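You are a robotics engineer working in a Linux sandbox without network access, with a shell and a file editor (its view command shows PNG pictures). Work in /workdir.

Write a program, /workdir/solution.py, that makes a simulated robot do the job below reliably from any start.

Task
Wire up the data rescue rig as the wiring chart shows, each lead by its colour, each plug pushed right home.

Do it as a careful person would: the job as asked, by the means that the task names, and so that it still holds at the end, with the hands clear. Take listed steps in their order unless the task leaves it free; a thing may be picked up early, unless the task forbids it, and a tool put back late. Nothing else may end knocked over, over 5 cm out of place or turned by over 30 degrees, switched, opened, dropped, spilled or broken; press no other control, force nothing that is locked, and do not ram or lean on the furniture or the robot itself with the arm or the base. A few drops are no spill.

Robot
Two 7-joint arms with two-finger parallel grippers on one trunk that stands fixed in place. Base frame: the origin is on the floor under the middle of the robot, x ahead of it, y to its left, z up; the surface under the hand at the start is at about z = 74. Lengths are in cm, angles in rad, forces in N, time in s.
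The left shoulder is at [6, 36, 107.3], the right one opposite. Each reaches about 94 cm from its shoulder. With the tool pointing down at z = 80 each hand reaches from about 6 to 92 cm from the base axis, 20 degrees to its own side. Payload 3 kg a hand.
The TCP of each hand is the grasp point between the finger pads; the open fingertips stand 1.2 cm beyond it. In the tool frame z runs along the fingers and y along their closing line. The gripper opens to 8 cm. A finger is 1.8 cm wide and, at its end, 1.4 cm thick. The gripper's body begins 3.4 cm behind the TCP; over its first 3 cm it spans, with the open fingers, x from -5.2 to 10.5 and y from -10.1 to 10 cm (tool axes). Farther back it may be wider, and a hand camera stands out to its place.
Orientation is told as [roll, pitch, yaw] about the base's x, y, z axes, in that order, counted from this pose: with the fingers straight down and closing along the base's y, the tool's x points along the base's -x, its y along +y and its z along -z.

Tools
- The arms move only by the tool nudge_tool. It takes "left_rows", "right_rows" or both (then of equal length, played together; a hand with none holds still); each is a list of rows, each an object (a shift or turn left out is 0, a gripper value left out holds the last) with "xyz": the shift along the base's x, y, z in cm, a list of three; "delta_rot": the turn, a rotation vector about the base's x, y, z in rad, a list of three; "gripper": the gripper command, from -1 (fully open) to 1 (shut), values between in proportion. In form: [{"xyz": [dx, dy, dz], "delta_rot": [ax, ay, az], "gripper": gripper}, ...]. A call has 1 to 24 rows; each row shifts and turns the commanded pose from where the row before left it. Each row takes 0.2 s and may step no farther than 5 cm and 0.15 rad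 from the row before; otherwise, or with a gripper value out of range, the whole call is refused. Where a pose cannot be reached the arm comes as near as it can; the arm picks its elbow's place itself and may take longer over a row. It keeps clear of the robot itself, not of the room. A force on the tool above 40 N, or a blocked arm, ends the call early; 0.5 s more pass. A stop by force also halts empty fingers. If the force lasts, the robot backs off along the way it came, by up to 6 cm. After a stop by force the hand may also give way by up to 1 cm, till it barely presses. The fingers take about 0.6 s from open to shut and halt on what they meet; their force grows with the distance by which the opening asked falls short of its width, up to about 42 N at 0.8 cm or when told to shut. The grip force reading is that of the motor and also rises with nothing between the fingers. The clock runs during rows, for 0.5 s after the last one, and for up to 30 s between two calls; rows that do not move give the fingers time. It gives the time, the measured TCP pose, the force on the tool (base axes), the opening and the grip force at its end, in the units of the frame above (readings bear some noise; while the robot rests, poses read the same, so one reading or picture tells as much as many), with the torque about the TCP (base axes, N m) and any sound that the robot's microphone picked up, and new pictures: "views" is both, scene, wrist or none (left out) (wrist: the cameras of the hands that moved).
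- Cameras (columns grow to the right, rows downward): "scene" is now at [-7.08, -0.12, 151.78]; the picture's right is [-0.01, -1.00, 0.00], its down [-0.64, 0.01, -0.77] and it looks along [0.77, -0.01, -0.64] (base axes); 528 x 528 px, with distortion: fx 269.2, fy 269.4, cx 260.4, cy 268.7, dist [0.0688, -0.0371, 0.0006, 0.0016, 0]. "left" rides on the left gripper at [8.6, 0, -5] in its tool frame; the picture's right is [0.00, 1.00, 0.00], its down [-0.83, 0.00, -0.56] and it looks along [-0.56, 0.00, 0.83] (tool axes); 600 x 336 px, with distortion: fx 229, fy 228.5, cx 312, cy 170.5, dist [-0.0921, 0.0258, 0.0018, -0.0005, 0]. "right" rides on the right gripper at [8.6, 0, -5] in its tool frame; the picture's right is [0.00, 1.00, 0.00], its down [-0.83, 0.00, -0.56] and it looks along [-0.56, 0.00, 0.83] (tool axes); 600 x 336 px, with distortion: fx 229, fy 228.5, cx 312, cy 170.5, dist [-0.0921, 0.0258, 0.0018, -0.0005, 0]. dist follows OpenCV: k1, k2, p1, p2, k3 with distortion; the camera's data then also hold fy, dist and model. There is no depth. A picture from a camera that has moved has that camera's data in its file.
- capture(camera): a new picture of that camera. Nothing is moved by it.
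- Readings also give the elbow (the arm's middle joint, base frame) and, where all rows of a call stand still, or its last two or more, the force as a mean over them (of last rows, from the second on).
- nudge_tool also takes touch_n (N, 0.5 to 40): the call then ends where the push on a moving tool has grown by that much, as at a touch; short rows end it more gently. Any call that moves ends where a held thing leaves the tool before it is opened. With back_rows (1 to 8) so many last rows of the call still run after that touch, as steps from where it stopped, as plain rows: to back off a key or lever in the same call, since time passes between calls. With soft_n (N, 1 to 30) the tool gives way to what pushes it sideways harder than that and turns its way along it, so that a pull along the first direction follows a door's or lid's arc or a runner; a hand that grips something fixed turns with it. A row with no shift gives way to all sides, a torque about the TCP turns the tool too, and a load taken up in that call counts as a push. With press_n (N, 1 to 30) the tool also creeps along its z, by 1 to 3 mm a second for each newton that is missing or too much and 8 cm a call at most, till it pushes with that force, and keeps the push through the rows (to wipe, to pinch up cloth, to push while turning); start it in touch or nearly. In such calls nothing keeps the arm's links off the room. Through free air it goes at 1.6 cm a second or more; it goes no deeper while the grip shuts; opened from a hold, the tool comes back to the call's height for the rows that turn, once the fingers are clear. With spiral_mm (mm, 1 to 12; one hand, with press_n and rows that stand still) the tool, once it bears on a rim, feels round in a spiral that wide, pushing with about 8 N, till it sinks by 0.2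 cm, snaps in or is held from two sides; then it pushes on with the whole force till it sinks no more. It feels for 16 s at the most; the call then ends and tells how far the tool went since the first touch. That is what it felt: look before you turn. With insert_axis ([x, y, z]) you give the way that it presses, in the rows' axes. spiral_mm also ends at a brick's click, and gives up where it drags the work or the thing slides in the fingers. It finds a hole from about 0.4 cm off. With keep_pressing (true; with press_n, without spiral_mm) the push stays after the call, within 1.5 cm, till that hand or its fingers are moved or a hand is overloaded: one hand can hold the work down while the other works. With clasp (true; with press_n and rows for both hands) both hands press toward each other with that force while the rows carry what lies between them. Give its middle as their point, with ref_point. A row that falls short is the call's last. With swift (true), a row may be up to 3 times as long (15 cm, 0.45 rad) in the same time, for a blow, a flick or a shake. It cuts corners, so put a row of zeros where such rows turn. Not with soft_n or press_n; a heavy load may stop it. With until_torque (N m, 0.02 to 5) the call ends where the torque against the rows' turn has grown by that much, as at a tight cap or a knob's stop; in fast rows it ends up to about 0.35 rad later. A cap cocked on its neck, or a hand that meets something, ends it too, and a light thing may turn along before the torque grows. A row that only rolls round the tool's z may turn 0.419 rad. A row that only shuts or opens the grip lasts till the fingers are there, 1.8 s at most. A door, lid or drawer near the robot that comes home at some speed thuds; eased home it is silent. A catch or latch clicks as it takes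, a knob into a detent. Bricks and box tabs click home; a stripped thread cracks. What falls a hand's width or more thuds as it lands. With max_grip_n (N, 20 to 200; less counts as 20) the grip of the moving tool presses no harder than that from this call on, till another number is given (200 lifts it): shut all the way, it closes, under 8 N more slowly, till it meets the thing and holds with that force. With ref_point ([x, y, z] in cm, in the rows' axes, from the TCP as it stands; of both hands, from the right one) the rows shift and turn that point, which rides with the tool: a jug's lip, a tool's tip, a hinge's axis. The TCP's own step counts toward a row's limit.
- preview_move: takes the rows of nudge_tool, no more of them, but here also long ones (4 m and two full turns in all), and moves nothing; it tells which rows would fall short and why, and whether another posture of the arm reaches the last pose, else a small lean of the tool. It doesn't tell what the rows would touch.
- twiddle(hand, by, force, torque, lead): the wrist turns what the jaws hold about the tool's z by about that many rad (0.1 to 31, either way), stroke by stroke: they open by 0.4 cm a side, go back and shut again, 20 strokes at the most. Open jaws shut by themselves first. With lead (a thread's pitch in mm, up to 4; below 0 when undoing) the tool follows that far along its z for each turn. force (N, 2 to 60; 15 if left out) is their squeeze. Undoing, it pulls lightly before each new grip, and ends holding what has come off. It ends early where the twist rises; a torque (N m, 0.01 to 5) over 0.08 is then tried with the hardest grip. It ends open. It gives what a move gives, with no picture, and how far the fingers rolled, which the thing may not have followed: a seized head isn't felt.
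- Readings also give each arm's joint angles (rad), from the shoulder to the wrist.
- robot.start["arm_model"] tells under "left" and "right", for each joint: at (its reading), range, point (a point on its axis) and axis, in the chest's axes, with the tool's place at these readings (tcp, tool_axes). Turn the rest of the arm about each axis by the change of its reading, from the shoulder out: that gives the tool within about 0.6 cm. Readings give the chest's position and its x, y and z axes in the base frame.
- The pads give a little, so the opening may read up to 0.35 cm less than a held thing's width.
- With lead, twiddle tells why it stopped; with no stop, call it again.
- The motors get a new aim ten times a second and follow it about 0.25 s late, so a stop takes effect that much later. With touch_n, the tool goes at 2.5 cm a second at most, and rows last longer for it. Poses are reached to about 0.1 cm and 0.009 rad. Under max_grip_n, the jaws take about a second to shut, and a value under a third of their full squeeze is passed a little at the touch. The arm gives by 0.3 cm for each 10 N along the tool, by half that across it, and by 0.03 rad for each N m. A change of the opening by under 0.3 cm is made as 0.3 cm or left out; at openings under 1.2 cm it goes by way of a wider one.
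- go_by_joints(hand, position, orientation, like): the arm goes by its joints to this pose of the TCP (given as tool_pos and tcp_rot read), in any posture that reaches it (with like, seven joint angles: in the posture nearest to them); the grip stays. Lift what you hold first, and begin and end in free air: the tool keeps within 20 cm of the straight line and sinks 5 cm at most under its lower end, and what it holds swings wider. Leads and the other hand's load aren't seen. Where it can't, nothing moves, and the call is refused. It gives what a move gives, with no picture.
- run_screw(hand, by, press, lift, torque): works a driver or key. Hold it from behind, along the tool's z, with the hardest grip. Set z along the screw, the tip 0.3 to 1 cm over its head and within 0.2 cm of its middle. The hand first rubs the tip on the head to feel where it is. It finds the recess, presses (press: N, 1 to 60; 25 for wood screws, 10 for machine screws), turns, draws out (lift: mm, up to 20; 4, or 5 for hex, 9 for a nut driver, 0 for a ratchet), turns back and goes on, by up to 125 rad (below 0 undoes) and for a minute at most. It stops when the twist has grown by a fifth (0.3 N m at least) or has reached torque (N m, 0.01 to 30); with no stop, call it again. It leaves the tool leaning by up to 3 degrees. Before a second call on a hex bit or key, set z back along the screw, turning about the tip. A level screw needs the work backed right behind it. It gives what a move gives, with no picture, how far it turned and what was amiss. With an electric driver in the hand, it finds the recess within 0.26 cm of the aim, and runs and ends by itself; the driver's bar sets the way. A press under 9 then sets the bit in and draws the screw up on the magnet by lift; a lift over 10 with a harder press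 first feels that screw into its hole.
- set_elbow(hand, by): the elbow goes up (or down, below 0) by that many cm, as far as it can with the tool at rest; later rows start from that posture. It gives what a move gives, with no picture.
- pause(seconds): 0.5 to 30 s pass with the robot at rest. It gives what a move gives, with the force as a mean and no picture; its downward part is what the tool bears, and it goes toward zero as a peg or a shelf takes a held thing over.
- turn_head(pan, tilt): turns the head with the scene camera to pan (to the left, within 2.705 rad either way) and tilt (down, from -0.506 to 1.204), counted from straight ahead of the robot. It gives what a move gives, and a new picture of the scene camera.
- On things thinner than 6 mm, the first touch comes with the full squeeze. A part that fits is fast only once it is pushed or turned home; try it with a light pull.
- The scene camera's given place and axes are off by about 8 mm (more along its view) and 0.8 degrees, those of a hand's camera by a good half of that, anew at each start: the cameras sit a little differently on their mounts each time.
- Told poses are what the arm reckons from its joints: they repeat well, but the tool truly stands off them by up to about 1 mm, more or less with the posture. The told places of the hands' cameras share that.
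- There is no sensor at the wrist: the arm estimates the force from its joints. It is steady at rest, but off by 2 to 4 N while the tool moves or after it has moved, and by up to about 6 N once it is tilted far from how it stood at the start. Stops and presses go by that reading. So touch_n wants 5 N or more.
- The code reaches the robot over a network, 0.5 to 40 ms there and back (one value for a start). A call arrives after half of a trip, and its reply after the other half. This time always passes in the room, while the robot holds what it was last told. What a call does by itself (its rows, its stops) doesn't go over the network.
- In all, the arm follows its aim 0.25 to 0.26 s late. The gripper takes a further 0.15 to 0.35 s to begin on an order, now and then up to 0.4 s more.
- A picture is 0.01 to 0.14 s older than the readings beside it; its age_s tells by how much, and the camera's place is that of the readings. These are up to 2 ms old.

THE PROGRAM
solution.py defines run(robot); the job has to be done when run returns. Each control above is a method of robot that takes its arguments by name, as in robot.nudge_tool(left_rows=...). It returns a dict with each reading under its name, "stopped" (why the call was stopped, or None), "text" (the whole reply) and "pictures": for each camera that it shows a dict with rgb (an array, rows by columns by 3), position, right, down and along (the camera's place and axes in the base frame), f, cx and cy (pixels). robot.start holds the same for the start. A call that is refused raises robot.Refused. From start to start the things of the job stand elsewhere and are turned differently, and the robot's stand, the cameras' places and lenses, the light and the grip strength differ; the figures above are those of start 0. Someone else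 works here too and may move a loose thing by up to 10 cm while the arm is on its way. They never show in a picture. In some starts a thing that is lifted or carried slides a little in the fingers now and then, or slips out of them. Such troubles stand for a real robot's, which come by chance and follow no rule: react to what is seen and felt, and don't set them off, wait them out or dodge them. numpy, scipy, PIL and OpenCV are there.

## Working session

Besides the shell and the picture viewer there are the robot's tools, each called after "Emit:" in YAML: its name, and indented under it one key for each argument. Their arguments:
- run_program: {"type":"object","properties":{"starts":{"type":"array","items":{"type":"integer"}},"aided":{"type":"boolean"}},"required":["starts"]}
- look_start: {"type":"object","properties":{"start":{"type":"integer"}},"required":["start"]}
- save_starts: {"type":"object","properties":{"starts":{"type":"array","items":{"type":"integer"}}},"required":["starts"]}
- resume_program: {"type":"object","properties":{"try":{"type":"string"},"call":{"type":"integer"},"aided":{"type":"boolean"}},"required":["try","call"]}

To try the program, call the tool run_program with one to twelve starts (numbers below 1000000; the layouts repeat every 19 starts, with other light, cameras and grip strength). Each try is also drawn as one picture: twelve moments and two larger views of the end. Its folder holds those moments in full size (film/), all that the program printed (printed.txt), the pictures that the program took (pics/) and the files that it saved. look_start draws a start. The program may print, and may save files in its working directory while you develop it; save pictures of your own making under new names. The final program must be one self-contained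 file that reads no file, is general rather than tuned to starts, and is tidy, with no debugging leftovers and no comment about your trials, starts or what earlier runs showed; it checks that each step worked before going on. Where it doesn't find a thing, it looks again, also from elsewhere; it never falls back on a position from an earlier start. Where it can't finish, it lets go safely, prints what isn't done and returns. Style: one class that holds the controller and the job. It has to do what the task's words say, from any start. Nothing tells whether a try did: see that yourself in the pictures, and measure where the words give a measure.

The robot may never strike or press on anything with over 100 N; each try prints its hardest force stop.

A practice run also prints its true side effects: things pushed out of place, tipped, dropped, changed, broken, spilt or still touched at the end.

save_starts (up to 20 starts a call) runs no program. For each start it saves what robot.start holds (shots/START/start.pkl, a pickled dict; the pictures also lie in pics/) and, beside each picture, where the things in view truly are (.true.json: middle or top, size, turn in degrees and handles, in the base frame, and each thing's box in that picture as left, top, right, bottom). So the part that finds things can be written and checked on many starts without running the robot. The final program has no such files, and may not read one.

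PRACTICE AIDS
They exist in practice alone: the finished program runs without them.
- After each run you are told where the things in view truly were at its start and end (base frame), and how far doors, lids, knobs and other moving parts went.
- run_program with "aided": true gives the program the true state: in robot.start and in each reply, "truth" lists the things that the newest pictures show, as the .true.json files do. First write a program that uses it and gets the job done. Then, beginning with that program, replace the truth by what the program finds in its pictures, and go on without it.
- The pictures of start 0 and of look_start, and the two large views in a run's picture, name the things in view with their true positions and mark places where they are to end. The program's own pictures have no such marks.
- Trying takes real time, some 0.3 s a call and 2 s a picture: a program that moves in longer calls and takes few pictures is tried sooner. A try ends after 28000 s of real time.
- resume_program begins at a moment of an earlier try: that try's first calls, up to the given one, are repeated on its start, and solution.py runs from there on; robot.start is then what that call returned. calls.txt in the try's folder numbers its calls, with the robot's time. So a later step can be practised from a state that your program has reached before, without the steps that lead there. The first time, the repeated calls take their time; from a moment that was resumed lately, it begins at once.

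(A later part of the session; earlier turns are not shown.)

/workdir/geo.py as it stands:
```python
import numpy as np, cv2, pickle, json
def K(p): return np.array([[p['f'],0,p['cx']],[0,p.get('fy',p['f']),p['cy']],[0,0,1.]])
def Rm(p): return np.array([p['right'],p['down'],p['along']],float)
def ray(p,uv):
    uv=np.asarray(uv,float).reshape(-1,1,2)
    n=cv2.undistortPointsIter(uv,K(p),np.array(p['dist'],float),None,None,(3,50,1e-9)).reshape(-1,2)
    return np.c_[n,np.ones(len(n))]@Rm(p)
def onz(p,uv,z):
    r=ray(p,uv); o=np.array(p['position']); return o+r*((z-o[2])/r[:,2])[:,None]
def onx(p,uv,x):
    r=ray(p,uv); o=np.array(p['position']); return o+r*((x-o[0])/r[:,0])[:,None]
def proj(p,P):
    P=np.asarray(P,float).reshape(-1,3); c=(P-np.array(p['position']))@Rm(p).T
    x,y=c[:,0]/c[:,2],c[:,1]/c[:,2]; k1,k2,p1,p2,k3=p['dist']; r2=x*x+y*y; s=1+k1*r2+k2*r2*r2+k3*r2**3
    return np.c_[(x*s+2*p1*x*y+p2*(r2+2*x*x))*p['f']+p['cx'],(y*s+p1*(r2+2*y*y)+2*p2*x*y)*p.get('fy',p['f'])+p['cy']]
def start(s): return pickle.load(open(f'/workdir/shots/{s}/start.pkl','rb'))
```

```bash
cd /workdir && cat src/c_vision.py src/d_leads.py
```

```text
    # ---------------------------------------------------------------- cameras

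    def look(self, hand):
        picture = self.robot.capture(camera=hand)['pictures'][hand]
        return self.place(Record(hand=hand, picture=picture, rgb=picture['rgb'], shares=None), self.rig, self.mount[hand])

    def place(self, view, rig, mount):
        """Sets the view's camera in the rig's frame, corrected for how it sits on its mount."""
        origin, axes = self.placement(rig)
        told = np.array([view.picture[name] for name in ('right', 'down', 'along')], float)
        view.origin = (view.picture['position'] + mount[:3] @ told - origin) @ axes
        view.axes = Rotation.from_rotvec(mount[3:]).as_matrix().T @ told @ axes
        return view

    @staticmethod
    def project(view, points):
        """Pixels of points; those far outside the field of view land far outside the picture."""
        local = (np.asarray(points, float) - view.origin) @ view.axes.T
        depth = np.maximum(local[..., 2], 0.01)
        x, y = np.clip(local[..., 0] / depth, -3, 3), np.clip(local[..., 1] / depth, -3, 3)
        lens = view.picture
        k1, k2, p1, p2, k3 = lens['dist']
        r2 = x * x + y * y
        scale = 1 + r2 * (k1 + r2 * (k2 + r2 * k3))
        return np.stack([(x * scale + 2 * p1 * x * y + p2 * (r2 + 2 * x * x)) * lens['f'] + lens['cx'],
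                         (y * scale + 2 * p2 * x * y + p1 * (r2 + 2 * y * y)) * lens['fy'] + lens['cy']], -1)

    @staticmethod
    def inside(view, pixels, border=0):
        size = np.array(view.rgb.shape[1::-1]) - 1
        return np.all((pixels >= border) & (pixels <= size - border), -1)

    def sample(self, view, image, points, method=cv2.INTER_LINEAR):
        pixels = self.project(view, points).astype(np.float32)
        return cv2.remap(image, pixels[..., 0], pixels[..., 1], method)

    @staticmethod
    def chroma(rgb):
        red, green, blue = np.moveaxis(np.log(cv2.GaussianBlur(rgb.astype(np.float32), (0, 0), 0.6) + 12), -1, 0)
        return np.stack([(red - blue) / 2 ** 0.5, (2 * green - red - blue) / 6 ** 0.5], -1)

    def shares(self, view):
        """For each lead, how much of its colour each pixel shows."""
        if view.shares is None:
            chroma = self.chroma(view.rgb) - self.mat[view.hand]
            view.shares = {}
            for colour, (a, b) in CHROMA.items():
                size = np.hypot(a, b)
                along = np.maximum(chroma @ [a, b] / size, 0)
                across = chroma @ [-b, a] / size / (0.06 + 0.18 * along)
                view.shares[colour] = (along / size * np.exp(-np.minimum(across ** 4, 50))).astype(np.float32)
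        return view.shares

    # ---------------------------------------------------------------- the rig

    def find_rig(self, views):
        """Rough place of the rig: where the devices' colours match the pictures best."""
        points, colours = [], []
        for low, high, top, rgb in DEVICES:
            for y in np.arange(low + 0.6, high, 1.5):
                points += [(0, y, 0.7), (0, y, top / 2), (0, y, top - 0.7), (0.8, y, top), (7.5, y, top),
                           (-0.8, y, 0), (-2, y, 0)]
                colours += [np.multiply(rgb, 0.8)] * 3 + [np.multiply(rgb, 1.1)] * 2 + [MAT_RGB] * 2
        x, y, z = np.transpose(points)
        expected = np.log(np.array(colours) + 10)
        views = [self.place(view, np.zeros(3), np.zeros(6)) for view in views]
        images = [np.log(cv2.GaussianBlur(view.rgb, (0, 0), 1.5).astype(np.float32) + 10) for view in views]

        def best_of(*ranges):
            rigs = np.stack(np.meshgrid(*ranges), -1).reshape(-1, 3)
            cos, sin = np.cos(rigs[:, 2:]), np.sin(rigs[:, 2:])
            world = np.stack([rigs[:, :1] + cos * x - sin * y, rigs[:, 1:2] + sin * x + cos * y, z + 0 * cos], -1)
            score = 0
            for view, image in zip(views, images):
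                seen = self.inside(view, self.project(view, world))[..., None]
                error = self.sample(view, image, world) - expected
                error -= (error * seen).sum(1, keepdims=True) / (seen.sum(1, keepdims=True) + 1e-9)
                light = error.mean(2, keepdims=True)
                match = np.exp(-light ** 2 / 0.12 - ((error - light) ** 2).sum(2, keepdims=True) / 0.03)
                score = score + (seen * (match - 0.2)).sum((1, 2))
            return rigs[score.argmax()]

        rig = best_of(np.arange(54, 80, 1.5), np.arange(-24, 24, 2.0), np.radians(np.arange(-12, 13, 3)))
        for step in (0.5, 0.2):
            rig = best_of(*[value + np.arange(-4, 5) * step * unit for value, unit in zip(rig, (1, 1, 0.02))])
        return rig

    def find_socket(self, view, name, radius):
        """The middle of a socket on its face, found as a hole with a rim; None if it is not seen well."""
        y, kind = SOCKETS[name]
        guess = np.array([0.0, y, SOCKET_Z])
        if not self.inside(view, self.project(view, guess), 15):
            return None
        cell, (wide, high), reach = 0.02, KINDS[kind].hole, int(radius / 0.02)
        columns, lines = int((wide / 2 + 0.35) / cell), int((high / 2 + 0.35) / cell)
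        u, v = np.meshgrid(np.arange(-columns, columns + 1) * cell, np.arange(-lines, lines + 1) * cell)
        distance = np.hypot(u, v) - wide / 2 if kind == 'barrel' else np.maximum(abs(u) - wide / 2, abs(v) - high / 2)
        blur = 0.8 * (guess - view.origin) @ view.axes[2] / view.picture['f'] / cell
        shapes = [cv2.GaussianBlur(np.clip(0.5 - (distance - rim) / cell, 0, 1), (0, 0), blur) for rim in (0, 0.08)]
        basis = np.linalg.qr(np.stack([a.ravel() for a in [np.ones_like(u), u, v] + shapes], 1))[0]
        across, up = np.meshgrid(np.arange(-columns - reach, columns + reach + 1) * cell,
                                 np.arange(-lines - reach, lines + reach + 1) * cell)
        face = guess + np.stack([0 * up, across, up], -1)
        patch = self.sample(view, view.rgb.mean(2).astype(np.float32), face, cv2.INTER_CUBIC)
        patch -= patch.mean()
        parts = [cv2.matchTemplate(patch, b.reshape(u.shape).astype(np.float32), cv2.TM_CCORR) ** 2 for b in basis.T]
        energy = cv2.matchTemplate(patch ** 2, np.ones(u.shape, np.float32), cv2.TM_CCORR) - sum(parts[:3])
        score = (parts[3] + parts[4]) / (np.maximum(energy, 0) + 0.5 * u.size)
        line, column = np.unravel_index(score.argmax(), score.shape)
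        if score.max() < 0.7 or not (0 < line < 2 * reach and 0 < column < 2 * reach):
            return None
        return guess + np.array([0, column - reach, line - reach]) * cell

    def fit_rig(self, views):
        """Fits the rig's place and both camera mounts to the sockets seen; True if they agree."""
        values = np.r_[self.rig, np.zeros(12)]
        mounts = {'left': slice(3, 9), 'right': slice(9, 15)}

        def errors(values, sightings):
            for view in views:
                self.place(view, values[:3], values[mounts[view.hand]])
            misses = [self.project(view, (0, SOCKETS[name][0], SOCKET_Z)) - pixel for view, name, pixel in sightings]
            return np.concatenate(misses + [values[3:] / np.tile([1, 1, 1, 0.02, 0.02, 0.02], 2)])

        for radius in (1.5, 0.5, 0.3):
            errors(values, [])
            found = [(view, name, self.find_socket(view, name, radius)) for view in views for name in SOCKETS]
            sightings = [(view, name, self.project(view, point)) for view, name, point in found if point is not None]
            if len(sightings) < 12:
                return False
            fit = least_squares(errors, values, args=(sightings,), loss='cauchy', f_scale=radius * 2.5, x_scale='jac')
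            values = fit.x
        good = np.linalg.norm(fit.fun[:-12].reshape(-1, 2), axis=1) < 1.5
        if any(sum(ok and view.hand == hand for ok, (view, _, _) in zip(good, sightings)) < 9 for hand in SIDE):
            return False
        self.rig, self.mount = values[:3], {hand: values[mounts[hand]] for hand in SIDE}
        return True

    def calibrate(self):
        """Finds the rig, then measures it and the cameras from several sides."""
        stations = [((-9, 27, 11, -20, 8, 0), (-9, -9, 10, 0, 14, 0)),
                    ((-8, 24, 8, 0, 16, 0), (-9, -14, 9, 30, 10, 8)),
                    ((-9, 14, 9, 25, 10, -8), (-8, -24, 8, 0, 16, 0)),
                    ((-9, 6, 10, -15, 14, 0), (-9, -30, 11, -20, 8, -8))]
        self.move({hand: [self.aimed(hand, z=max(24.0 - self.aimed(hand)[2], 0.0))] for hand in SIDE}, opening=8.0)
        for attempt, (x, y, z) in enumerate([(50, 20, 28), (42, 28, 34), (56, 18, 26)]):
            self.move({hand: [self.to_rig(self.pose(x, y * side, BENCH_Z + z))] for hand, side in SIDE.items()}, settle=1)
            self.rig = self.find_rig([self.look(hand) for hand in SIDE])
            views = []
            for pair in stations:
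                poses = [self.pose(*station) + [-attempt, 0, attempt, 0, 0, 0] for station in pair]
                self.move({hand: [pose] for hand, pose in zip(SIDE, poses)}, settle=2)
                views += [self.look(hand) for hand in SIDE]
            self.move({hand: [self.aimed(hand, z=7.0)] for hand in SIDE})
            if self.fit_rig(views):
                return True
        return False

    # ---------------------------------------------------------------- the leads

    def kind(self, colour):
        return KINDS[SOCKETS[WIRING[colour][0]][1]]

    def survey(self):
        """Looks down on the whole mat and finds the cords and the loose plugs."""
        self.views = []
        stations = [(30.0, -10.0), (10.0, -30.0)]
        if abs(self.aimed('left')[1]) < abs(self.aimed('right')[1]):
            stations.reverse()
        for pair in stations:
            self.move({hand: [self.pose(-7.5, y, TRAVEL_Z, tilt=-25)] for hand, y in zip(SIDE, pair)},
                      opening=8.0, settle=1)
            self.views += [self.look(hand) for hand in SIDE]
        self.chart_mat()

    def chart_mat(self):
        """Makes a map of the mat from the views: 0 where it is bare, else the number of the lead."""
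        x, y = np.meshgrid(np.arange(*MAP_X, MAP_CELL), np.arange(*MAP_Y, MAP_CELL), indexing='ij')
        cells = np.stack([x, y, np.full_like(x, CORD / 2)], -1)
        nearest = np.argmin([abs(y[0] - view.origin[1]) for view in self.views], 0)
        self.labels = np.zeros(x.shape, np.uint8)
        for index, view in enumerate(self.views):
            band = cells[:, nearest == index]
            if view.hand not in self.mat:
                self.mat[view.hand] = np.median(self.sample(view, self.chroma(view.rgb), band[80:220]), (0, 1))
            shares = np.stack(list(self.shares(view).values()), -1)
            for low, high, top, _ in DEVICES:
                corners = [(a, b, c) for a in (-0.1, DEVICE_DEPTH + 0.3) for c in (0, top + 0.3)
                           for b in np.linspace(low - 0.3, high + 0.3, 4)]
                cv2.fillConvexPoly(shares, cv2.convexHull(self.project(view, corners).round().astype(np.int32)), 0)
            shares = self.sample(view, shares, band)
            self.labels[:, nearest == index] = np.where(shares.max(2) > 0.42, shares.argmax(2) + 1, 0)
        self.labels[(x > 0) & (abs(y) < DEVICES[0][1])] = 0
        self.check_seats()
        self.plugs = [plug for colour in WIRING for plug in self.find_plugs(colour)]

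    def view_over(self, y):
        return min(self.views, key=lambda view: abs(view.origin[1] - y))

    def number(self, colour):
        return list(CHROMA).index(colour) + 1

    def labels_at(self, points):
        cells = np.round((np.asarray(points) - [MAP_X[0], MAP_Y[0]]) / MAP_CELL).astype(int)
        cells = np.clip(cells, 0, np.array(self.labels.shape) - 1)
        return self.labels[cells[..., 0], cells[..., 1]]

    def patch(self, point, yaw, along, across, step=0.15):
        """Points that fill a rectangle laid out from a point, along a heading and across it."""
        a, b = np.meshgrid(*[np.linspace(low, high, int((high - low) / step) + 2) for low, high in (along, across)])
        return point + a.reshape(-1, 1) * self.heading(yaw) + b.reshape(-1, 1) * self.heading(yaw + np.pi / 2)

    def find_plugs(self, colour):
        """The loose plugs of a lead: thick ends on the map that a plug's outline fits."""
        kind, own = self.kind(colour), self.labels == self.number(colour)
        likeness = np.where(own, 1.0, 0.5 * (self.labels > 0)).astype(np.float32)
        likeness = cv2.copyMakeBorder(likeness, 50, 50, 50, 50, cv2.BORDER_CONSTANT)
        u, v = np.mgrid[-35:36, -35:36] * MAP_CELL
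        yaws, kernels = np.radians(np.arange(-180, 180, 10)), []
        for yaw in yaws:
            along, across = u * np.cos(yaw) + v * np.sin(yaw), abs(v * np.cos(yaw) - u * np.sin(yaw))
            gap = np.maximum(abs(along) - BODY / 2, across - kind.width / 2)
            tail = (abs(abs(along) - 2.3) < 0.6) & (across < 0.25)
            parts = [(gap < 0, 1.0), ((gap > 0.45) & (gap < 0.9) & (across > 0.6), -1.0),
                     (tail & (along < 0), 0.25), (tail & (along > 0), -0.25)]
            kernels.append(sum(weight * part / part.sum() for part, weight in parts).astype(np.float32))
        thickness, plugs = cv2.GaussianBlur(own.astype(np.float32), (0, 0), 4.5), []
        for _ in range(5):
            line, column = np.unravel_index(thickness.argmax(), thickness.shape)
            if thickness[line, column] < 0.52:
                break
            scores = np.array([cv2.matchTemplate(likeness[line:line + 101, column:column + 101], kernel, cv2.TM_CCORR)
                               for kernel in kernels])
            turn, down, right = np.unravel_index(scores.argmax(), scores.shape)
            line, column = line + down - 15, column + right - 15
            cv2.circle(thickness, (int(column), int(line)), 24, 0, -1)
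            point = np.array([MAP_X[0] + line * MAP_CELL, MAP_Y[0] + column * MAP_CELL, CORD / 2])
            view = self.view_over(point[1])
            point += (view.origin - point) * (kind.height - CORD) / 2 / view.origin[2]
            if scores.max() > 0.7:
                pose, misfit = self.fit_plug(view, colour, np.r_[point, 0, 0, yaws[turn]], (1, 1, 0, 0, 0, 0.5))
                plugs.append(Record(colour=colour, pose=pose, misfit=misfit, score=scores.max(), cord=None))
        plugs = sorted((plug for plug in plugs if plug.misfit < 0.3), key=lambda plug: -plug.score)
        return plugs[:len(set(WIRING[colour]) - set(self.seated))]

    def fit_plug(self, view, colour, guess, spread):
        """Fits a plug's outline to its colour in a view. spread tells how far each part of the pose
        may be off. Gives the pose and the share of the outline that does not fit."""
        kind, shares, spread = self.kind(colour), self.shares(view), np.array(spread, float)
        signs = np.stack(np.meshgrid(*[(-0.5, 0.5)] * 3), -1).reshape(-1, 3)
        body = signs * (BODY, kind.width, kind.height)
        relief = signs * (RELIEF, 0.75, 0.6) - ((BODY + RELIEF) / 2, 0, 0)
        cord = signs * (1.6, 1.1, 1.1) - (BODY / 2 + RELIEF + 0.7, 0, 0)
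        scale = view.picture['f'] / max((guess[:3] - view.origin) @ view.axes[2], 1.0)
        others = np.max([share for name, share in shares.items() if name != colour], 0)
        others = cv2.dilate(others, np.ones((3, 3), np.uint8))
        free = spread > 0

        def distance(corners, pose, pixels):
            outline = self.project(view, pose[:3] + corners @ self.axes(pose).T)
            outline = outline[cv2.convexHull(outline.astype(np.float32), returnPoints=False)[:, 0]]
            normals = (np.roll(outline, -1, 0) - outline) @ [[0, -1], [1, 0]]
            normals /= np.linalg.norm(normals, axis=1, keepdims=True) + 1e-9
            return (pixels @ normals.T - (outline * normals).sum(1)).max(1) / scale

        def errors(values, pixels, seen, soft):
            pose = guess.copy()
            pose[free] += values * spread[free]
            gap = np.minimum(distance(body, pose, pixels), distance(relief, pose, pixels))
            return np.r_[0.5 - 0.5 * np.tanh(gap / soft) - seen, 0.3 * values]

        stride, half = max(int(scale / 14), 1), int(4.2 * scale)
        box = np.stack(np.meshgrid(*[np.arange(-half, half + 1, stride)] * 2), -1).reshape(-1, 2)
        box += self.project(view, guess[:3]).round().astype(int)
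        box = box[self.inside(view, box)]
        pose, values = guess.copy(), np.zeros(free.sum())
        for margin, soft in ((0.9, 0.2), (0.4, 0.03 + 0.8 / scale)):
            gap = distance(body, pose, box)
            keep = (gap < margin) & (others[box[:, 1], box[:, 0]] < 0.4)
            keep &= (gap < 0) | (distance(cord, pose, box) > 0)
            pixels, core = box[keep], gap[keep] < 0
            if core.sum() < 20:
                return pose, 1.0
            share = shares[colour][pixels[:, 1], pixels[:, 0]]
            seen = np.clip(2 * share / max(np.percentile(share[core], 60), 0.6) - 0.5, 0, 1)
            fit = least_squares(errors, values, args=(pixels, seen, soft), max_nfev=25)
            values = fit.x
            pose[free] = guess[free] + values * spread[free]
        return pose, np.abs(fit.fun[:len(seen)]).sum() / core.sum()

    def trace(self, colour, start):
        """The cord from a point on it to its far end, as points 0.5 cm apart."""
        cells = np.argwhere(self.labels == self.number(colour)) * MAP_CELL + [MAP_X[0], MAP_Y[0]]
        if len(cells) < 100:
            return np.zeros((0, 2))
        _, bins, counts = np.unique(np.floor(cells / 0.8) @ [1000, 1], return_inverse=True, return_counts=True)
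        nodes = np.stack([np.bincount(bins, cells[:, k]) / counts for k in (0, 1)], 1)[counts >= 4]
        nodes = np.vstack([np.median(cells, 0) if start is None else start, nodes])
        gaps = np.linalg.norm(nodes[:, None] - nodes, axis=2) + 1e-6
        allowed = gaps < 4.0
        allowed[0, 1 + gaps[0, 1:].argmin()] = True
        cost, before = dijkstra(np.where(allowed, gaps ** 1.3, 0), indices=0, return_predecessors=True)
        order = [np.where(np.isfinite(cost), cost, -1).argmax()]
        while order[-1] != 0:
            order.append(before[order[-1]])
        path = nodes[order[::-1]]
        run = np.r_[0, np.cumsum(np.linalg.norm(np.diff(path, axis=0), axis=1))]
        path = np.stack([np.interp(np.arange(0, run[-1], 0.5), run, path[:, k]) for k in (0, 1)], 1)
        weights = np.exp(-np.sum((path[:, None] - cells) ** 2, 2) / 0.4)
        return (weights @ cells + 0.1 * path) / (weights.sum(1, keepdims=True) + 0.1)

    def cord_of(self, plug):
        if plug.cord is None:
            plug.cord = self.trace(plug.colour, plug.pose[:2] - (BODY / 2 + RELIEF) * self.heading(plug.pose[5]))
        return plug.cord

    def hidden_plug(self, colour):
        """A stand-in for a plug that is not seen: the far end of its cord, if that can be followed."""
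        known = [plug.pose[:2] for plug in self.plugs if plug.colour == colour]
        known += [(-4.5, SOCKETS[socket][0]) for socket in WIRING[colour] if socket in self.seated]
        cord = self.trace(colour, known[0] if known else None)[::-1]
        if len(cord) and not known:
            cord = self.trace(colour, cord[0])
        if len(cord) < 24:
            return None
        way = cord[0] - cord[6]
        pose = np.r_[cord[2], 0.6, 0, 0, np.arctan2(way[1], way[0])]
        return Record(colour=colour, pose=pose, misfit=1.0, cord=cord[6:])

    def home_pose(self, socket):
        return self.pose(-BODY / 2, SOCKETS[socket][0], SOCKET_Z)

    def check_seats(self):
        """Notes for each plug that is in whether it is home still, has crept out or is gone."""
        for socket, seat in list(self.seated.items()):
            home = self.home_pose(socket)
            pose, misfit = self.fit_plug(self.view_over(home[1]), seat.colour, home, (0.5, 0.1, 0, 0, 0, 0.03))
            seat.out = home[0] - pose[0]
            seat.misfit = misfit
            if misfit > 0.5 or seat.out > 1.2:
                del self.seated[socket]
                continue
            if seat.first is None:
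                seat.first = seat.out
            seat.loose = seat.out > 0.35 or seat.out > seat.first + 0.07
```

```bash
cd /workdir && cat src/e_plan.py
```

```text
    # ---------------------------------------------------------------- what a hand can do where

    def lack(self, pose, opening):
        """How much higher the hand would have to be to clear the fixed things and the plugs that are in."""
        fingers = [(x, side * (opening / 2 + y), z) for x in (-PAD_HALF, PAD_HALF) for side in (-1, 1)
                   for y, z in ((0, -PAD_BELOW), (PAD_THICK, -PAD_BELOW), (1.7, 0.6), (2.7, 2.2))]
        points = pose[:3] + np.vstack([self.hull, fingers]) @ self.axes(pose).T
        boxes = [(0, DEVICE_DEPTH, low, high, top) for low, high, top, _ in DEVICES] + OBSTACLES
        boxes += [(-4.5, 0, SOCKETS[socket][0] - 0.8, SOCKETS[socket][0] + 0.8, 3.8) for socket in self.seated]
        boxes = np.array(boxes) + [-0.35, 0.35, -0.35, 0.35, 0.25]
        x, y = points[:, :1], points[:, 1:2]
        over = (x > boxes[:, 0]) & (x < boxes[:, 1]) & (y > boxes[:, 2]) & (y < boxes[:, 3])
        return np.max((over * boxes[:, 4]).max(1) - points[:, 2])

    def strain(self, hand, pose):
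        """How awkward a pose is for the arm; infinite where it is out of reach."""
        base = self.to_base(pose)
        way = base[:2] - [SHOULDER[0], SHOULDER[1] * SIDE[hand]]
        reach, twist = np.linalg.norm(way), np.degrees(SIDE[hand] * (base[5] - np.arctan2(way[1], way[0])))
        if reach > 78 or not -195 < twist < 135:
            return np.inf
        return max(reach - 66, 0) / 6 + max(twist - 80, 0) / 25 + max(-twist - 130, 0) / 40

    def easiest(self, hand, pose):
        """The pose with its yaw counted the way round that suits the arm, and its strain."""
        options = [pose + [0, 0, 0, 0, 0, turn] for turn in (0, -2 * np.pi, 2 * np.pi)]
        strains = [self.strain(hand, option) for option in options]
        return options[np.argmin(strains)], min(strains)

    def low_pose(self, point, yaw, tilt, gap):
        """The pose with the fingertips that far over the bench."""
        lean = np.radians(tilt)
        return self.pose(*point, gap + PAD_BELOW * np.cos(lean) + PAD_HALF * np.sin(lean), np.degrees(yaw), tilt)

    def plugs_in(self, point, yaw, along, half, but=None):
        """Whether a loose plug reaches into a rectangle."""
        for plug in self.plugs:
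            if plug is not but and np.linalg.norm(plug.pose[:2] - point) < max(np.abs(along)) + half + 3:
                kind = self.kind(plug.colour)
                outline = np.vstack([
                    self.patch(plug.pose[:2], plug.pose[5], (-BODY / 2, BODY / 2 + kind.tip),
                               (-kind.width / 2, kind.width / 2), 0.5),
                    self.patch(plug.pose[:2], plug.pose[5], (-BODY / 2 - RELIEF, 0), (-0.3, 0.3), 0.5)]) - point
                ahead, aside = outline @ self.heading(yaw), outline @ self.heading(yaw + np.pi / 2)
                if np.any((ahead > along[0]) & (ahead < along[1]) & (abs(aside) < half)):
                    return True
        return False

    def arched(self, points, labels):
        """Which of these places show a cord that may stand off the bench on its way to a socket."""
        raised = np.zeros(len(points), bool)
        for socket, seat in self.seated.items():
            near = np.linalg.norm(points - [0, SOCKETS[socket][0]], axis=1) < 12.5
            raised |= near & (labels == self.number(seat.colour))
        return raised

    def setback_cost(self, colour, deed, point):
        """Grows with the earlier failures of such a deed near this place."""
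        return sum(3.0 for entry in self.setbacks
                   if entry[:2] == (colour, deed) and np.linalg.norm(entry[2] - point) < 2.0)

    def grasp_pose(self, pose, gap):
        return self.low_pose(pose[:2] - GRASP_BACK * self.heading(pose[5]), pose[5], GRASP_TILT, gap)

    def hands_for(self, colour, pose, socket):
        """The hands that can take a plug that lies so and bring it to the socket, the best first."""
        grasp = self.grasp_pose(pose, 0.15)
        if pose[0] < BENCH_EDGE + 0.8 or self.lack(grasp, self.kind(colour).width + 1.0) > 0:
            return []
        costs = [(self.easiest(hand, grasp)[1] + self.strain(hand, self.home_pose(socket)), hand) for hand in SIDE]
        return sorted(entry for entry in costs if np.isfinite(entry[0]))

    def plan_grasp(self, plug, socket):
        """How to take a plug by its body, or None if that cannot be done where it lies."""
        half, point, yaw = self.kind(plug.colour).width / 2, plug.pose[:2], plug.pose[5]
        hands = self.hands_for(plug.colour, plug.pose, socket)
        if plug.misfit > 0.25 or not hands or self.plugs_in(point, yaw, (-1.5, 0.8), half + 2.15, plug):
            return None
        body = self.labels_at(self.patch(point, yaw, (-1.6, 1.2), (0.2 - half, half - 0.2)))
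        if np.mean((body > 0) & (body != self.number(plug.colour))) > 0.04:
            return None
        sides = np.vstack([self.patch(point, yaw, (-1.5, 0.8), span)
                           for span in ((half, half + 2.2), (-half - 2.2, -half))])
        labels = self.labels_at(sides)
        clear = abs((sides - point) @ self.heading(yaw + np.pi / 2)) > half + 0.7
        cords = (labels > 0) & (clear | (labels != self.number(plug.colour)))
        cost = 0.5 * cords.any() + 3.0 * (cords & self.arched(sides, labels)).any()
        cost += hands[0][0] + self.setback_cost(plug.colour, 'grasp', point)
        return Record(deed='grasp', plug=plug, socket=socket, point=point, cost=cost,
                      hands=[hand for _, hand in hands], gap=0.42 if cords.any() else 0.15)

    def landings(self, plug, socket):
        """Places to lay a plug down where it can be taken, as (cost, pose), the best first."""
        cord, half = self.cord_of(plug), self.kind(plug.colour).width / 2
        anchors = [np.array([0, SOCKETS[name][0]]) for name in WIRING[plug.colour] if name in self.seated]
        places = []
        for x in np.arange(-19.0, -12.0, 1.1):
            for y in plug.pose[1] + np.arange(-12.0, 6.1, 1.0) * np.sign(plug.pose[1] - cord[-1][1] + 1e-6):
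                point = np.array([x, y])
                way = point - cord[min(44, len(cord) - 1)]
                yaw = np.clip(np.arctan2(way[1], way[0]), -1.6, 1.6)
                pose = np.r_[point, 0.6, 0, 0, yaw]
                stretch = [np.linalg.norm(point - a) - max(np.linalg.norm(plug.pose[:2] - a), 32) for a in anchors]
                if abs(y) > 39 or max(stretch, default=0) > 0 or np.linalg.norm(point - plug.pose[:2]) < 3:
                    continue
                hands = self.hands_for(plug.colour, pose, socket)
                if not hands or self.plugs_in(point, yaw, (-3.5, 3.0), half + 2.6, plug):
                    continue
                around = self.patch(point, yaw, (-3.5, 3.0), (-half - 2.6, half + 2.6), 0.3)
                labels = self.labels_at(around)
                other = (labels > 0) & (labels != self.number(plug.colour))
                aside = abs((around - point) @ self.heading(yaw + np.pi / 2))
                cost = 1.5 * (other & (aside < half + 0.3)).any() + 0.7 * (other & (aside < half + 1.0)).any()
                cost += 0.4 * other.any() + 3.0 * self.arched(around, labels).any() + 0.5 * hands[0][0]
                cost += 0.1 * np.linalg.norm(point - plug.pose[:2]) + 0.02 * abs(y - SOCKETS[socket][0])
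                cost += 0.3 * max(x + 13.5, 0) + 0.3 * max(-17.0 - x, 0)
                places.append((cost, pose))
        return sorted(places, key=lambda place: place[0])

    def pinches(self, plug):
        """Ways to pinch the cord behind a plug, askew if need be, the best first."""
        cord, own, found = self.cord_of(plug), self.number(plug.colour), []
        for index in range(3, min(len(cord) - 8, 50), 2):
            point, way = cord[index], cord[index - 2] - cord[index + 2]
            if point[0] < BENCH_EDGE + 0.6 or self.labels_at(point) != own:
                continue
            for skew in np.radians([0, 25, -25, 45, -45, 58, -58, 68, -68]):
                yaw = np.arctan2(way[1], way[0]) + skew
                opening = min(max(2 * (0.55 + PAD_HALF * abs(np.sin(skew))) / np.cos(skew), 1.5), 8.0)
                span = opening / 2 + PAD_THICK + 0.2
                ground = self.patch(point, yaw, (-1.1, 1.1), (-span, span))
                labels = self.labels_at(ground)
                tips = abs((ground - point) @ self.heading(yaw + np.pi / 2)) > opening / 2 + 0.1
                if (labels[tips] == own).sum() > 2 or self.plugs_in(point, yaw, (-1.1, 1.1), span):
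                    continue
                cost = 0.125 * index + 1.2 * skew ** 2 + self.setback_cost(plug.colour, 'carry', point)
                cost += 6.0 * ((labels > 0) & (labels != own)).any() + 3.0 * self.arched(ground, labels).any()
                for back in (0, np.pi):
                    poses = (self.low_pose(point, self.wrapped(yaw + back), tilt, 0.05) for tilt in (4, 10))
                    pose = next((pose for pose in poses if self.lack(pose, opening) <= 0), None)
                    for hand in SIDE if pose is not None else ():
                        turned, strain = self.easiest(hand, pose)
                        found.append(Record(hand=hand, pose=turned, opening=opening, back=back,
                                            length=0.5 * index + BODY / 2 + RELIEF,
                                            cost=cost + 0.5 * strain + 0.3 * bool(back)))
        return sorted((pinch for pinch in found if np.isfinite(pinch.cost)), key=lambda pinch: pinch.cost)

    def plan_carry(self, plug, socket):
        """How to take a plug's cord and lay the plug down in a better place, or None."""
        pinches = self.pinches(plug)[:25]
        plans = []
        for cost, place in self.landings(plug, socket)[:12] if pinches else ():
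            for pinch in pinches:
                point = place[:2] - pinch.length * self.heading(place[5])
                turn = self.wrapped(place[5] + pinch.back - pinch.pose[5])
                goal = self.low_pose(point, pinch.pose[5] + turn, 4, 0.35)
                total = pinch.cost + cost + 0.5 * self.strain(pinch.hand, goal) + 0.4 * abs(turn)
                if np.isfinite(total) and not self.plugs_in(point, goal[5], (-1.2, 1.2), 2.6, plug):
                    plans.append((total, pinch, goal))
        for total, pinch, goal in sorted(plans, key=lambda plan: plan[0]):
            lift = max(0.8 * pinch.length, 4.0) if plug.pose[0] < BENCH_EDGE + 1.5 else 2.0
            start = pinch.pose + [0, 0, lift, 0, 0, 0]
            middle = np.r_[min(start[0], goal[0]), (start[1] + goal[1]) / 2, start[2:]]
            path = [start, middle if start[0] > goal[0] else start, self.at_height(goal, start[2]), goal]
            if all(self.lack(a + (b - a) * k, 2.0) <= 0 for a, b in zip(path, path[1:]) for k in (0.25, 0.5, 0.75, 1)):
                return Record(deed='carry', plug=plug, point=pinch.pose[:2], hand=pinch.hand, pose=pinch.pose,
                              opening=pinch.opening, path=path, cost=3.0 + total)
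        return None

    def plan_rake(self, plug):
        """How to draw a cord away from the devices with the shut fingers, or None."""
        cord, best = self.cord_of(plug), None
        for index in range(3, min(len(cord) - 6, 70), 2):
            point, way = cord[index], cord[index - 2] - cord[index + 2]
            if point[0] < -11.0 or abs(way[0]) > abs(way[1]):
                continue
            edges = (point + [shift, 0] for shift in np.arange(0.4, 3.5, 0.15))
            edge = next((e for e in edges if not self.labels_at(self.patch(e, 0, (-0.2, 0.7), (-1.6, 1.6))).any()), None)
            if edge is None or self.plugs_in(edge, 0, (-0.3, 1.9), 1.7):
                continue
            poses = (self.raking_pose(edge, tilt) for tilt in (10, 16, 22, 26))
            pose = next((pose for pose in poses if self.lack(pose, 0.0) <= 0), None)
            if pose is None:
                continue
            end = np.array([-13.2, edge[1]])
            lane = self.patch(edge, 0, (end[0] - edge[0] - 0.5, 0), (-1.7, 1.7), 0.25)
            labels = self.labels_at(lane)
            cost = 4.5 + 0.15 * index + 1.0 * len(set(labels) - {0, self.number(plug.colour)})
            cost += 4.0 * self.arched(lane, labels).any() + self.setback_cost(plug.colour, 'rake', point)
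            cost += 2.0 * self.plugs_in(edge, 0, (end[0] - edge[0] - 2.0, 0), 2.0, plug)
            cost += 2.0 * self.plugs_in(np.array([-12.0, plug.pose[1]]), 0, (-3.0, 9.0), 2.0, plug)
            strain, hand = min((self.strain(hand, pose) + 0.01 * abs(edge[1] - 25 * side), hand)
                               for hand, side in SIDE.items())
            if np.isfinite(strain) and (best is None or cost + strain < best.cost):
                best = Record(deed='rake', plug=plug, point=point, hand=hand, pose=pose,
                              end=self.raking_pose(end, 10), cost=cost + strain)
        return best

    def raking_pose(self, edge, tilt):
        """The pose that puts the near edge of the fingertips on this place of the bench."""
        lean = np.radians(tilt)
        return self.low_pose(edge + [PAD_HALF * np.cos(lean) - PAD_BELOW * np.sin(lean), 0], 0.0, tilt, 0.03)

    # ---------------------------------------------------------------- what to do next

    def errands(self):
        """Each loose plug with its socket; the left plug of a lead goes to the left socket."""
        pairs = []
        for colour, sockets in WIRING.items():
            empty = sorted((socket for socket in sockets if socket not in self.seated), key=lambda name: SOCKETS[name][0])
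            plugs = [plug for plug in self.plugs if plug.colour == colour]
            hidden = self.hidden_plug(colour) if len(plugs) < len(empty) else None
            pairs += zip(sorted(plugs + [hidden] * (hidden is not None), key=lambda plug: plug.pose[1]), empty)
        return pairs

    def hindrance(self, plug, socket, errands):
        """How much it would hinder the rest of the job to put this plug in now."""
        y, cost = SOCKETS[socket][0], 0.0
        for other, goal in errands:
            if other is not plug and other.pose[0] > -17.5:
                beyond = (other.pose[1] - y) * np.sign(np.sin(other.pose[5]))
                if abs(beyond) < 3.5:
                    cost += 2.5
                elif beyond > 0 and (SOCKETS[goal][0] - y) * (other.pose[1] - y) < 0:
                    cost += 1.0 + 0.08 * beyond
        if not any(name in self.seated for name in WIRING[plug.colour]):
            cost += 0.15 * max((plug.pose[1] - y) * np.sin(plug.pose[5]), 0)
        return cost + 1.5 * sum(entry[0] == plug.colour for entry in self.setbacks[-3:])

    def choose(self):
        """The next deed: put a plug in, or bring it to where it can be taken."""
        errands, best = self.errands(), None
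        ranked = [(self.hindrance(plug, socket, errands), plug, socket) for plug, socket in errands]
        for hindrance, plug, socket in sorted(ranked, key=lambda entry: entry[0]):
            if best is not None and best[0] <= hindrance:
                break
            plans = [self.plan_grasp(plug, socket)]
            if (plans[0] is None or plans[0].cost > 5.0) and len(self.cord_of(plug)) > 12:
                plans += [self.plan_carry(plug, socket), self.plan_rake(plug) if plug.pose[0] > -11.5 else None]
            plan = min((plan for plan in plans if plan is not None), key=lambda plan: plan.cost, default=None)
            if plan is not None and (best is None or hindrance + 0.3 * plan.cost < best[0]):
                best = hindrance + 0.3 * plan.cost, plan
```

```bash
cd /workdir && cat src/f_deeds.py src/dev.py mk.sh rep.py montage.py
```

```text
    # ---------------------------------------------------------------- deeds

    def approach(self, hand, pose, opening, settle=0):
        """Sends the other hand out of the way and brings this one over a place and down to the pose."""
        other = next(name for name in SIDE if name != hand)
        self.move({other: [self.rest_pose(other)]}, slack=5.0)
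        self.move({hand: [self.at_height(pose, max(TRAVEL_Z, pose[2])), pose]}, opening=opening, settle=settle)

    def lower(self, hand, pose):
        """Sets the open fingers down, and stops if they meet something."""
        self.move({hand: [pose + [0, 0, 2.5, 0, 0, 0]]}, step=3.0)
        self.move({hand: [pose + [0, 0, 0.9, 0, 0, 0], pose]}, step=0.45, settle=1, slack=0.35, touch_n=12.0)

    def rake(self, plan):
        hand, above = plan.hand, plan.pose + [-0.4, 0, 1.2, 0, 0, 0]
        self.approach(hand, self.at_height(above, 10.0), 0.0)
        self.move({hand: [above + [0, 0, 1.5, 0, 0, 0]]}, step=3.0)
        self.move({hand: [above, plan.pose]}, step=0.45, settle=1, slack=0.3, touch_n=12.0)
        self.move({hand: [plan.end]}, step=1.0, touch_n=15.0)
        self.move({hand: [plan.end + [0.6, 0, 0.1, 0, 0, 0], plan.end + [0.6, 0, 3.0, 0, 0, 0]]}, step=1.5)

    def carry(self, plan):
        hand = plan.hand
        self.approach(hand, self.at_height(plan.pose, 10.0), plan.opening)
        self.lower(hand, plan.pose)
        self.grip(hand, 0.0)
        if not 0.5 * CORD < self.width(hand) < 2.2 * CORD:
            self.grip(hand, plan.opening)
            raise RuntimeError(f'the {plan.plug.colour} cord is not in the fingers')
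        self.move({hand: plan.path}, step=1.5, touch_n=12.0)
        self.grip(hand, 2.0)

    def take(self, plan):
        """Takes a plug by its body; gives the hand and the plug's pose in that hand's frame."""
        plug, kind = plan.plug, self.kind(plan.plug.colour)
        opening = kind.width + 1.0
        for hand in plan.hands:
            grasp = self.easiest(hand, self.grasp_pose(plug.pose, plan.gap))[0]
            hover = self.pose(*(plug.pose[:2] + 3.5 * self.heading(grasp[5])), 9.0, np.degrees(grasp[5]), -10)
            hover[2] += max(self.lack(hover, opening) + 1.0, 0)
            break
        self.approach(hand, hover, opening, settle=2)
        pose, misfit = self.fit_plug(self.look(hand), plug.colour, plug.pose, (0.5, 0.5, 0, 0, 0, 0.3))
        if misfit > 0.25 or np.linalg.norm(pose[:2] - plug.pose[:2]) > 0.8:
            raise RuntimeError(f'the {plug.colour} plug is no longer where it was')
        pose[5] = grasp[5] + self.wrapped(pose[5] - grasp[5])
        grasp = self.grasp_pose(pose, plan.gap)
        self.move({hand: [self.at_height(grasp, hover[2])]}, step=3.0)
        self.lower(hand, grasp)
        self.grip(hand, 0.0)
        if not -0.25 < self.width(hand) - kind.width < 0.12:
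            self.grip(hand, opening)
            raise RuntimeError(f'the {plug.colour} plug is not squarely in the fingers')
        now = self.where(hand)
        along = (pose[:2] - now[:2]) @ self.heading(now[5])
        lying = np.r_[now[:2] + along * self.heading(now[5]), kind.height / 2, 0, 0, now[5]]
        return hand, self.compose(self.inverse(now), lying)

    def holding_at(self, held, colour, tip):
        """The hand's pose that holds the plug square to the devices with its tip at this point."""
        middle = np.asarray(tip) - [BODY / 2 + self.kind(colour).tip, 0, 0]
        return self.compose(self.pose(*middle), self.inverse(held))

    def push(self, hand, start, travel):
        """Pushes the held plug on from the pose where its tip is at the face; True once it is home."""
        idle, snapped, command = self.force(hand)[0], False, 0.25
        while True:
            command += 0.25
            self.move({hand: [start + [command, 0, 0, 0, 0, 0]]}, step=0.25, settle=1, slack=2.0)
            snapped = snapped or 'snap' in str(self.state.get('heard'))
            depth, load = self.where(hand)[0] - start[0], idle - self.force(hand)[0]
            if load > (21.0 if depth < 0.25 or snapped else 28.0) or command > travel + 1.6:
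                break
        self.move({hand: [start + [depth + 0.05, 0, 0, 0, 0, 0]]}, step=0.5, settle=1)
        return load > 15.0 and depth > travel - (0.45 if snapped else 0.3)

    def plug_in(self, plan):
        colour, kind, socket = plan.plug.colour, self.kind(plan.plug.colour), plan.socket
        hand, held = self.take(plan)
        mouth = np.array([0.0, SOCKETS[socket][0], SOCKET_Z])
        ready = self.holding_at(held, colour, mouth - [4.0, 0, 0])
        self.move({hand: [self.at_height(self.aimed(hand), CARRY_Z), self.at_height(ready, CARRY_Z), ready]},
                  step=2.0, settle=2, touch_n=14.0)
        for aside, up in ((0, 0), (0, 0.25), (0, -0.25), (0.22, 0), (-0.22, 0), (0, 0.5), (0, -0.5)):
            view, now = self.look(hand), self.where(hand)
            pose, misfit = self.fit_plug(view, colour, self.compose(now, held), (0.12, 0.1, 0.15, 0, 0.1, 0))
            if misfit > 0.3 or self.width(hand) < kind.width - 0.3:
                raise RuntimeError(f'the {colour} plug has slipped')
            held = self.compose(self.inverse(now), pose)
            seen = self.find_socket(view, socket, 0.35)
            start = self.holding_at(held, colour, (mouth if seen is None else seen) + [0, aside, up])
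            before = start - [0.7, 0, 0, 0, 0, 0]
            if not -2.0 < -np.degrees(start[4]) < 20.0:
                raise RuntimeError(f'the {colour} plug has turned in the fingers')
            self.move({hand: [before]}, step=1.5, settle=2)
            start[1:3] += (before - self.where(hand))[1:3]
            if self.push(hand, start, kind.tip):
                self.grip(hand, kind.width + 1.0)
                self.seated[socket] = Record(colour=colour, first=None, loose=False)
                return
            self.move({hand: [before, self.holding_at(held, colour, mouth - [4.0, 0, 0])]}, step=1.5, settle=2)
        raise RuntimeError(f'the {colour} plug does not go into {socket}')

    def push_again(self, socket):
        """Takes hold of a plug that has crept out and pushes it home."""
        seat, home = self.seated[socket], self.home_pose(socket)
        kind = self.kind(seat.colour)
        grasp = self.grasp_pose(home - [seat.out, 0, 0, 0, 0, 0], SOCKET_Z - kind.height / 2 + 0.1)
        hand = min(SIDE, key=lambda hand: self.strain(hand, grasp) + 0.01 * abs(home[1] - 25 * SIDE[hand]))
        self.approach(hand, self.at_height(grasp, 10.0), kind.width + 1.0)
        self.lower(hand, grasp)
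        self.grip(hand, 0.0)
        if abs(self.width(hand) - kind.width) < 0.3:
            self.push(hand, grasp - [0.25, 0, 0, 0, 0, 0], seat.out + 0.25)
        self.grip(hand, kind.width + 1.0)
        seat.first = None

    def let_go(self, hand):
        """Lays down on the mat whatever the hand still holds."""
        if self.state[hand + '_grasp_force'] < 10.0 or not 0.15 < self.width(hand) < 2.5:
            return
        now = self.aimed(hand)
        place = self.low_pose((min(now[0], -13.5), now[1]), now[5], GRASP_TILT, 0.5)
        try:
            self.move({hand: [self.at_height(place, now[2] + 1.0), place]}, step=1.5, touch_n=10.0)
        except RuntimeError as trouble:
            print('Laying down:', trouble)
        self.grip(hand, self.width(hand) + 1.2)

    def withdraw(self):
        """Brings both hands up, and into the ready posture if they have strayed from it."""
        for hand in SIDE:
            self.rise(hand)
        for hand in SIDE:
            joints = np.abs(self.state[hand + '_joint angles'])
            if joints[0] > 1.4 or joints[2] > 0.9 or joints[4] > 1.0:
                self.straighten(hand)

    # ---------------------------------------------------------------- the job

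    def step(self):
        """Looks, and does one deed; False once there is nothing left that can be done."""
        self.withdraw()
        self.survey()
        plan = self.choose()
        if plan is None:
            loose = [socket for socket, seat in self.seated.items() if seat.loose]
            if loose:
                self.push_again(loose[0])
            return bool(loose)
        try:
            {'grasp': self.plug_in, 'carry': self.carry, 'rake': self.rake}[plan.deed](plan)
        except RuntimeError:
            self.setbacks.append((plan.plug.colour, plan.deed, plan.point))
            raise
        return True

    def work(self):
        if not self.calibrate():
            print('Not done: the rig was not found.')
            return
        for _ in range(45):
            try:
                if not self.step():
                    break
            except (RuntimeError, self.robot.Refused) as trouble:
                print('Trying again:', trouble)
                for hand in SIDE:
                    self.let_go(hand)
        self.withdraw()
        self.move({hand: [self.rest_pose(hand)] for hand in SIDE}, opening=8.0, slack=10.0)
        missing = [f'{colour} into {socket}' for colour, sockets in WIRING.items() for socket in sockets
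                   if socket not in self.seated or self.seated[socket].loose]
        print('Not done: ' + ', '.join(missing) if missing else 'All eight plugs are home.')


def run(robot):
    RigWirer(robot).work()


# ---- development only
import time as _t, pickle as _p, traceback as _tb
_log=open('log.txt','w')
def L(*a): print(*a,file=_log,flush=True)
np.set_printoptions(precision=2,suppress=True,linewidth=200)
def D(p): return np.r_[p[:3],np.degrees(p[3:])].round(2)
class Dev(RigWirer):
    n=0; cyc=0
    def look(s,hand):
        r=s.robot.capture(camera=hand); pic=r['pictures'][hand]; s.truth=r.get('truth',[])
        v=s.place(Record(hand=hand,picture=pic,rgb=pic['rgb'],shares=None,n=s.n),s.rig,s.mount[hand]); s.n+=1
        return v
    def fit_plug(s,view,colour,guess,spread):
        r=super().fit_plug(view,colour,guess,spread)
        if not any(view is v for v in s.views):
            L('   fit pic',view.n,colour,'guess',D(guess),'->',D(r[0]),round(r[1],2))
            for t in s.truth:
                if t['name']==colour+' plug':
                    q=s.to_rig(np.r_[t['centre'],0,np.radians(t['tilt']-90),np.radians(t['yaw']+90)])
                    if np.linalg.norm(q[:3]-guess[:3])<4: L('      true',D(q),t['foot_top_z'])
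            s.fits.append((view.n,colour,guess,r[0],r[1],spread))
        return r
    def find_socket(s,view,name,radius):
        r=super().find_socket(view,name,radius)
        if s.views: L('   socket',name,None if r is None else r-(0,SOCKETS[name][0],SOCKET_Z))
        return r
    def move(s,paths,**k):
        try: super().move(paths,**k)
        finally:
            for h in paths:
                if len(paths)==1: L('     %.1f'%s.state['time'],h,D(s.where(h)),'lag',(s.aimed(h)-s.where(h))[:3],'F',s.force(h).round(0),s.width(h),np.array(s.state[h+'_joint angles']).round(1),s.state.get('heard') or '',s.state['stopped'] or '')
    def grip(s,h,o,**k):
        super().grip(h,o,**k); L('     grip',h,s.width(h),s.state[h+'_grasp_force'],s.state.get('heard') or '',s.state['stopped'] or '')
    def straighten(s,h): L('   straighten',h); super().straighten(h)
    def push(s,*a):
        r=super().push(*a); L('   push',r); s.story.append('.' if r else 'x'); return r
    def push_again(s,k): L('   again',k); s.story.append(' again'); return super().push_again(k)
    def choose(s):
        t=_t.process_time(); p=super().choose()
        L('CYCLE',s.cyc,'t',s.state['time'],'pic',s.views[0].n,'cpu %.1f'%(_t.process_time()-t),'seats',{k:(round(float(v.out),2),round(float(v.misfit),2),bool(v.loose)) for k,v in s.seated.items()})
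        L('  plugs',[(q.colour[0],*D(q.pose)[[0,1,5]].round(1).tolist(),round(float(q.misfit),2)) for q in s.plugs])
        if p:
            L('  PLAN',p.deed,p.plug.colour,D(p.plug.pose),'cost %.1f'%p.cost,{k:(D(v) if k in('pose','end') else D(v[-1]) if k=='path' else v) for k,v in vars(p).items() if k not in('plug','deed','cost','point')})
            s.story.append(' %d:%s-%s'%(s.cyc,p.deed[0],p.plug.colour[0]))
        s.cycles.append(dict(pic=s.views[0].n,labels=cv2.imencode('.png',s.labels)[1],plugs=s.plugs,plan=p,seated={k:Record(**vars(v)) for k,v in s.seated.items()},setbacks=list(s.setbacks))); s.cyc+=1
        s.dump()
        return p
    def step(s):
        try: return super().step()
        except (RuntimeError,s.robot.Refused) as e: L('  TROUBLE',e); s.story.append('!'); raise
    def dump(s): _p.dump(dict(rig=s.rig,mount=s.mount,mat=s.mat,cycles=s.cycles,fits=s.fits),open('dev.pkl','wb'))
def run(robot):
    w=Dev(robot); w.fits=[]; w.cycles=[]; w.story=[]; w.truth=[]
    try: w.work()
    finally: w.dump(); print(''.join(w.story))
cd /workdir/src; cat a_head.py b_motion.py c_vision.py d_leads.py e_plan.py f_deeds.py > ../final.py
if [ "$1" = final ]; then cp ../final.py ../solution.py; else cat ../final.py dev.py > ../solution.py; fi
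import glob,json,cv2,numpy as np,os,sys,pickle
from types import SimpleNamespace as R
import final as S
from geo import start
from montage import montage
np.set_printoptions(precision=3,suppress=True,linewidth=170)
def pic(f):
    p=json.load(open(f[:-4]+'.json')); p['rgb']=np.ascontiguousarray(cv2.imread(f)[:,:,::-1]); h='left' if 'left' in os.path.basename(f) else 'right'
    return R(hand=h,picture=p,rgb=p['rgb'],shares=None,file=f)
def pics(run): return [f for f in sorted(glob.glob(f'runs/{run}/pics/*.png')) if 'scene' not in f and not os.path.basename(f).startswith('000_')]
def wirer(run):
    w=S.RigWirer(R(start=start(0))); F=pics(run)
    w.rig=w.find_rig([pic(f) for f in F[:2]]); V=[pic(f) for f in F[2:10]]; assert w.fit_rig(V)
    return w,F,V
def view(w,f):
    v=pic(f); return w.place(v,w.rig,w.mount[v.hand])
PAL=np.array([(70,70,70),(0,0,255),(0,220,255),(255,120,0),(0,200,0)],np.uint8)
def px(p): return (int((S.MAP_Y[1]-p[1])/S.MAP_CELL),int((S.MAP_X[1]-p[0])/S.MAP_CELL))
def drawmap(w):
    im=np.ascontiguousarray(PAL[w.labels][::-1,::-1])
    for lo,hi,_,_ in S.DEVICES: cv2.rectangle(im,px((0,lo)),px((9,hi)),(200,200,200))
    cv2.line(im,px((S.BENCH_EDGE,-50)),px((S.BENCH_EDGE,50)),(150,150,150))
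    for p in w.plugs:
        cv2.arrowedLine(im,px(p.pose[:2]),px(p.pose[:2]+3*w.heading(p.pose[5])),(255,255,255),1)
    return im
def outline(w,v,colour,pose,half=4.0,size=300):
    k=w.kind(colour); sg=np.stack(np.meshgrid(*[(-0.5,0.5)]*3),-1).reshape(-1,3)
    c=w.project(v,pose[:3]); sc=v.picture['f']/((pose[:3]-v.origin)@v.axes[2]); z=size/(2*half*sc)
    M=np.array([[z,0,size/2-z*c[0]],[0,z,size/2-z*c[1]]]); im=cv2.warpAffine(np.ascontiguousarray(v.rgb[:,:,::-1]),M,(size,size),flags=cv2.INTER_CUBIC)
    for B in (sg*(S.BODY,k.width,k.height),sg*(S.RELIEF,0.6,0.5)-((S.BODY+S.RELIEF)/2,0,0)):
        q=(w.project(v,pose[:3]+B@w.axes(pose).T)-c)*z+size/2
        cv2.polylines(im,[cv2.convexHull((q*16).astype(np.int32))],True,(255,255,255),1,cv2.LINE_AA,4)
    return im
def drawplan(w,im,p):
    if p is None: return im
    def hand(pose,o,c):
        for sd in(-1,1):
            q=[pose[:2]+a*w.heading(pose[5])+sd*b*w.heading(pose[5]+np.pi/2) for a,b in((-.9,o/2),(.9,o/2),(.9,o/2+1.4),(-.9,o/2+1.4))]
            cv2.polylines(im,[np.array([px(k) for k in q])],True,c,1)
    if p.deed=='grasp': hand(w.grasp_pose(p.plug.pose,0),w.kind(p.plug.colour).width+1,(255,255,255)); cv2.line(im,px(p.point),px((0,S.SOCKETS[p.socket][0])),(160,160,160))
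    if p.deed=='carry': hand(p.pose,p.opening,(255,255,255)); hand(p.path[-1],0.4,(255,0,255))
    if p.deed=='rake': hand(p.pose,0,(255,255,255)); hand(p.end,0,(255,0,255))
    return im
import cv2, numpy as np, sys
def montage(files, out, cols=2, scale=1.0, crop=None, labels=None):
    ims=[]
    for i,f in enumerate(files):
        im=cv2.imread(f) if isinstance(f,str) else f
        if crop: im=im[crop[1]:crop[3],crop[0]:crop[2]]
        im=cv2.resize(im,None,fx=scale,fy=scale,interpolation=cv2.INTER_CUBIC)
        lab=labels[i] if labels else (f[-28:] if isinstance(f,str) else str(i))
        cv2.putText(im,str(lab),(3,14),cv2.FONT_HERSHEY_SIMPLEX,0.45,(0,255,255),1)
        ims.append(im)
    h=max(i.shape[0] for i in ims); w=max(i.shape[1] for i in ims)
    rows=(len(ims)+cols-1)//cols
    M=np.zeros((rows*h,cols*w,3),np.uint8)
    for k,im in enumerate(ims):
        M[k//cols*h:k//cols*h+im.shape[0],k%cols*w:k%cols*w+im.shape[1]]=im
    cv2.imwrite(out,M)
```

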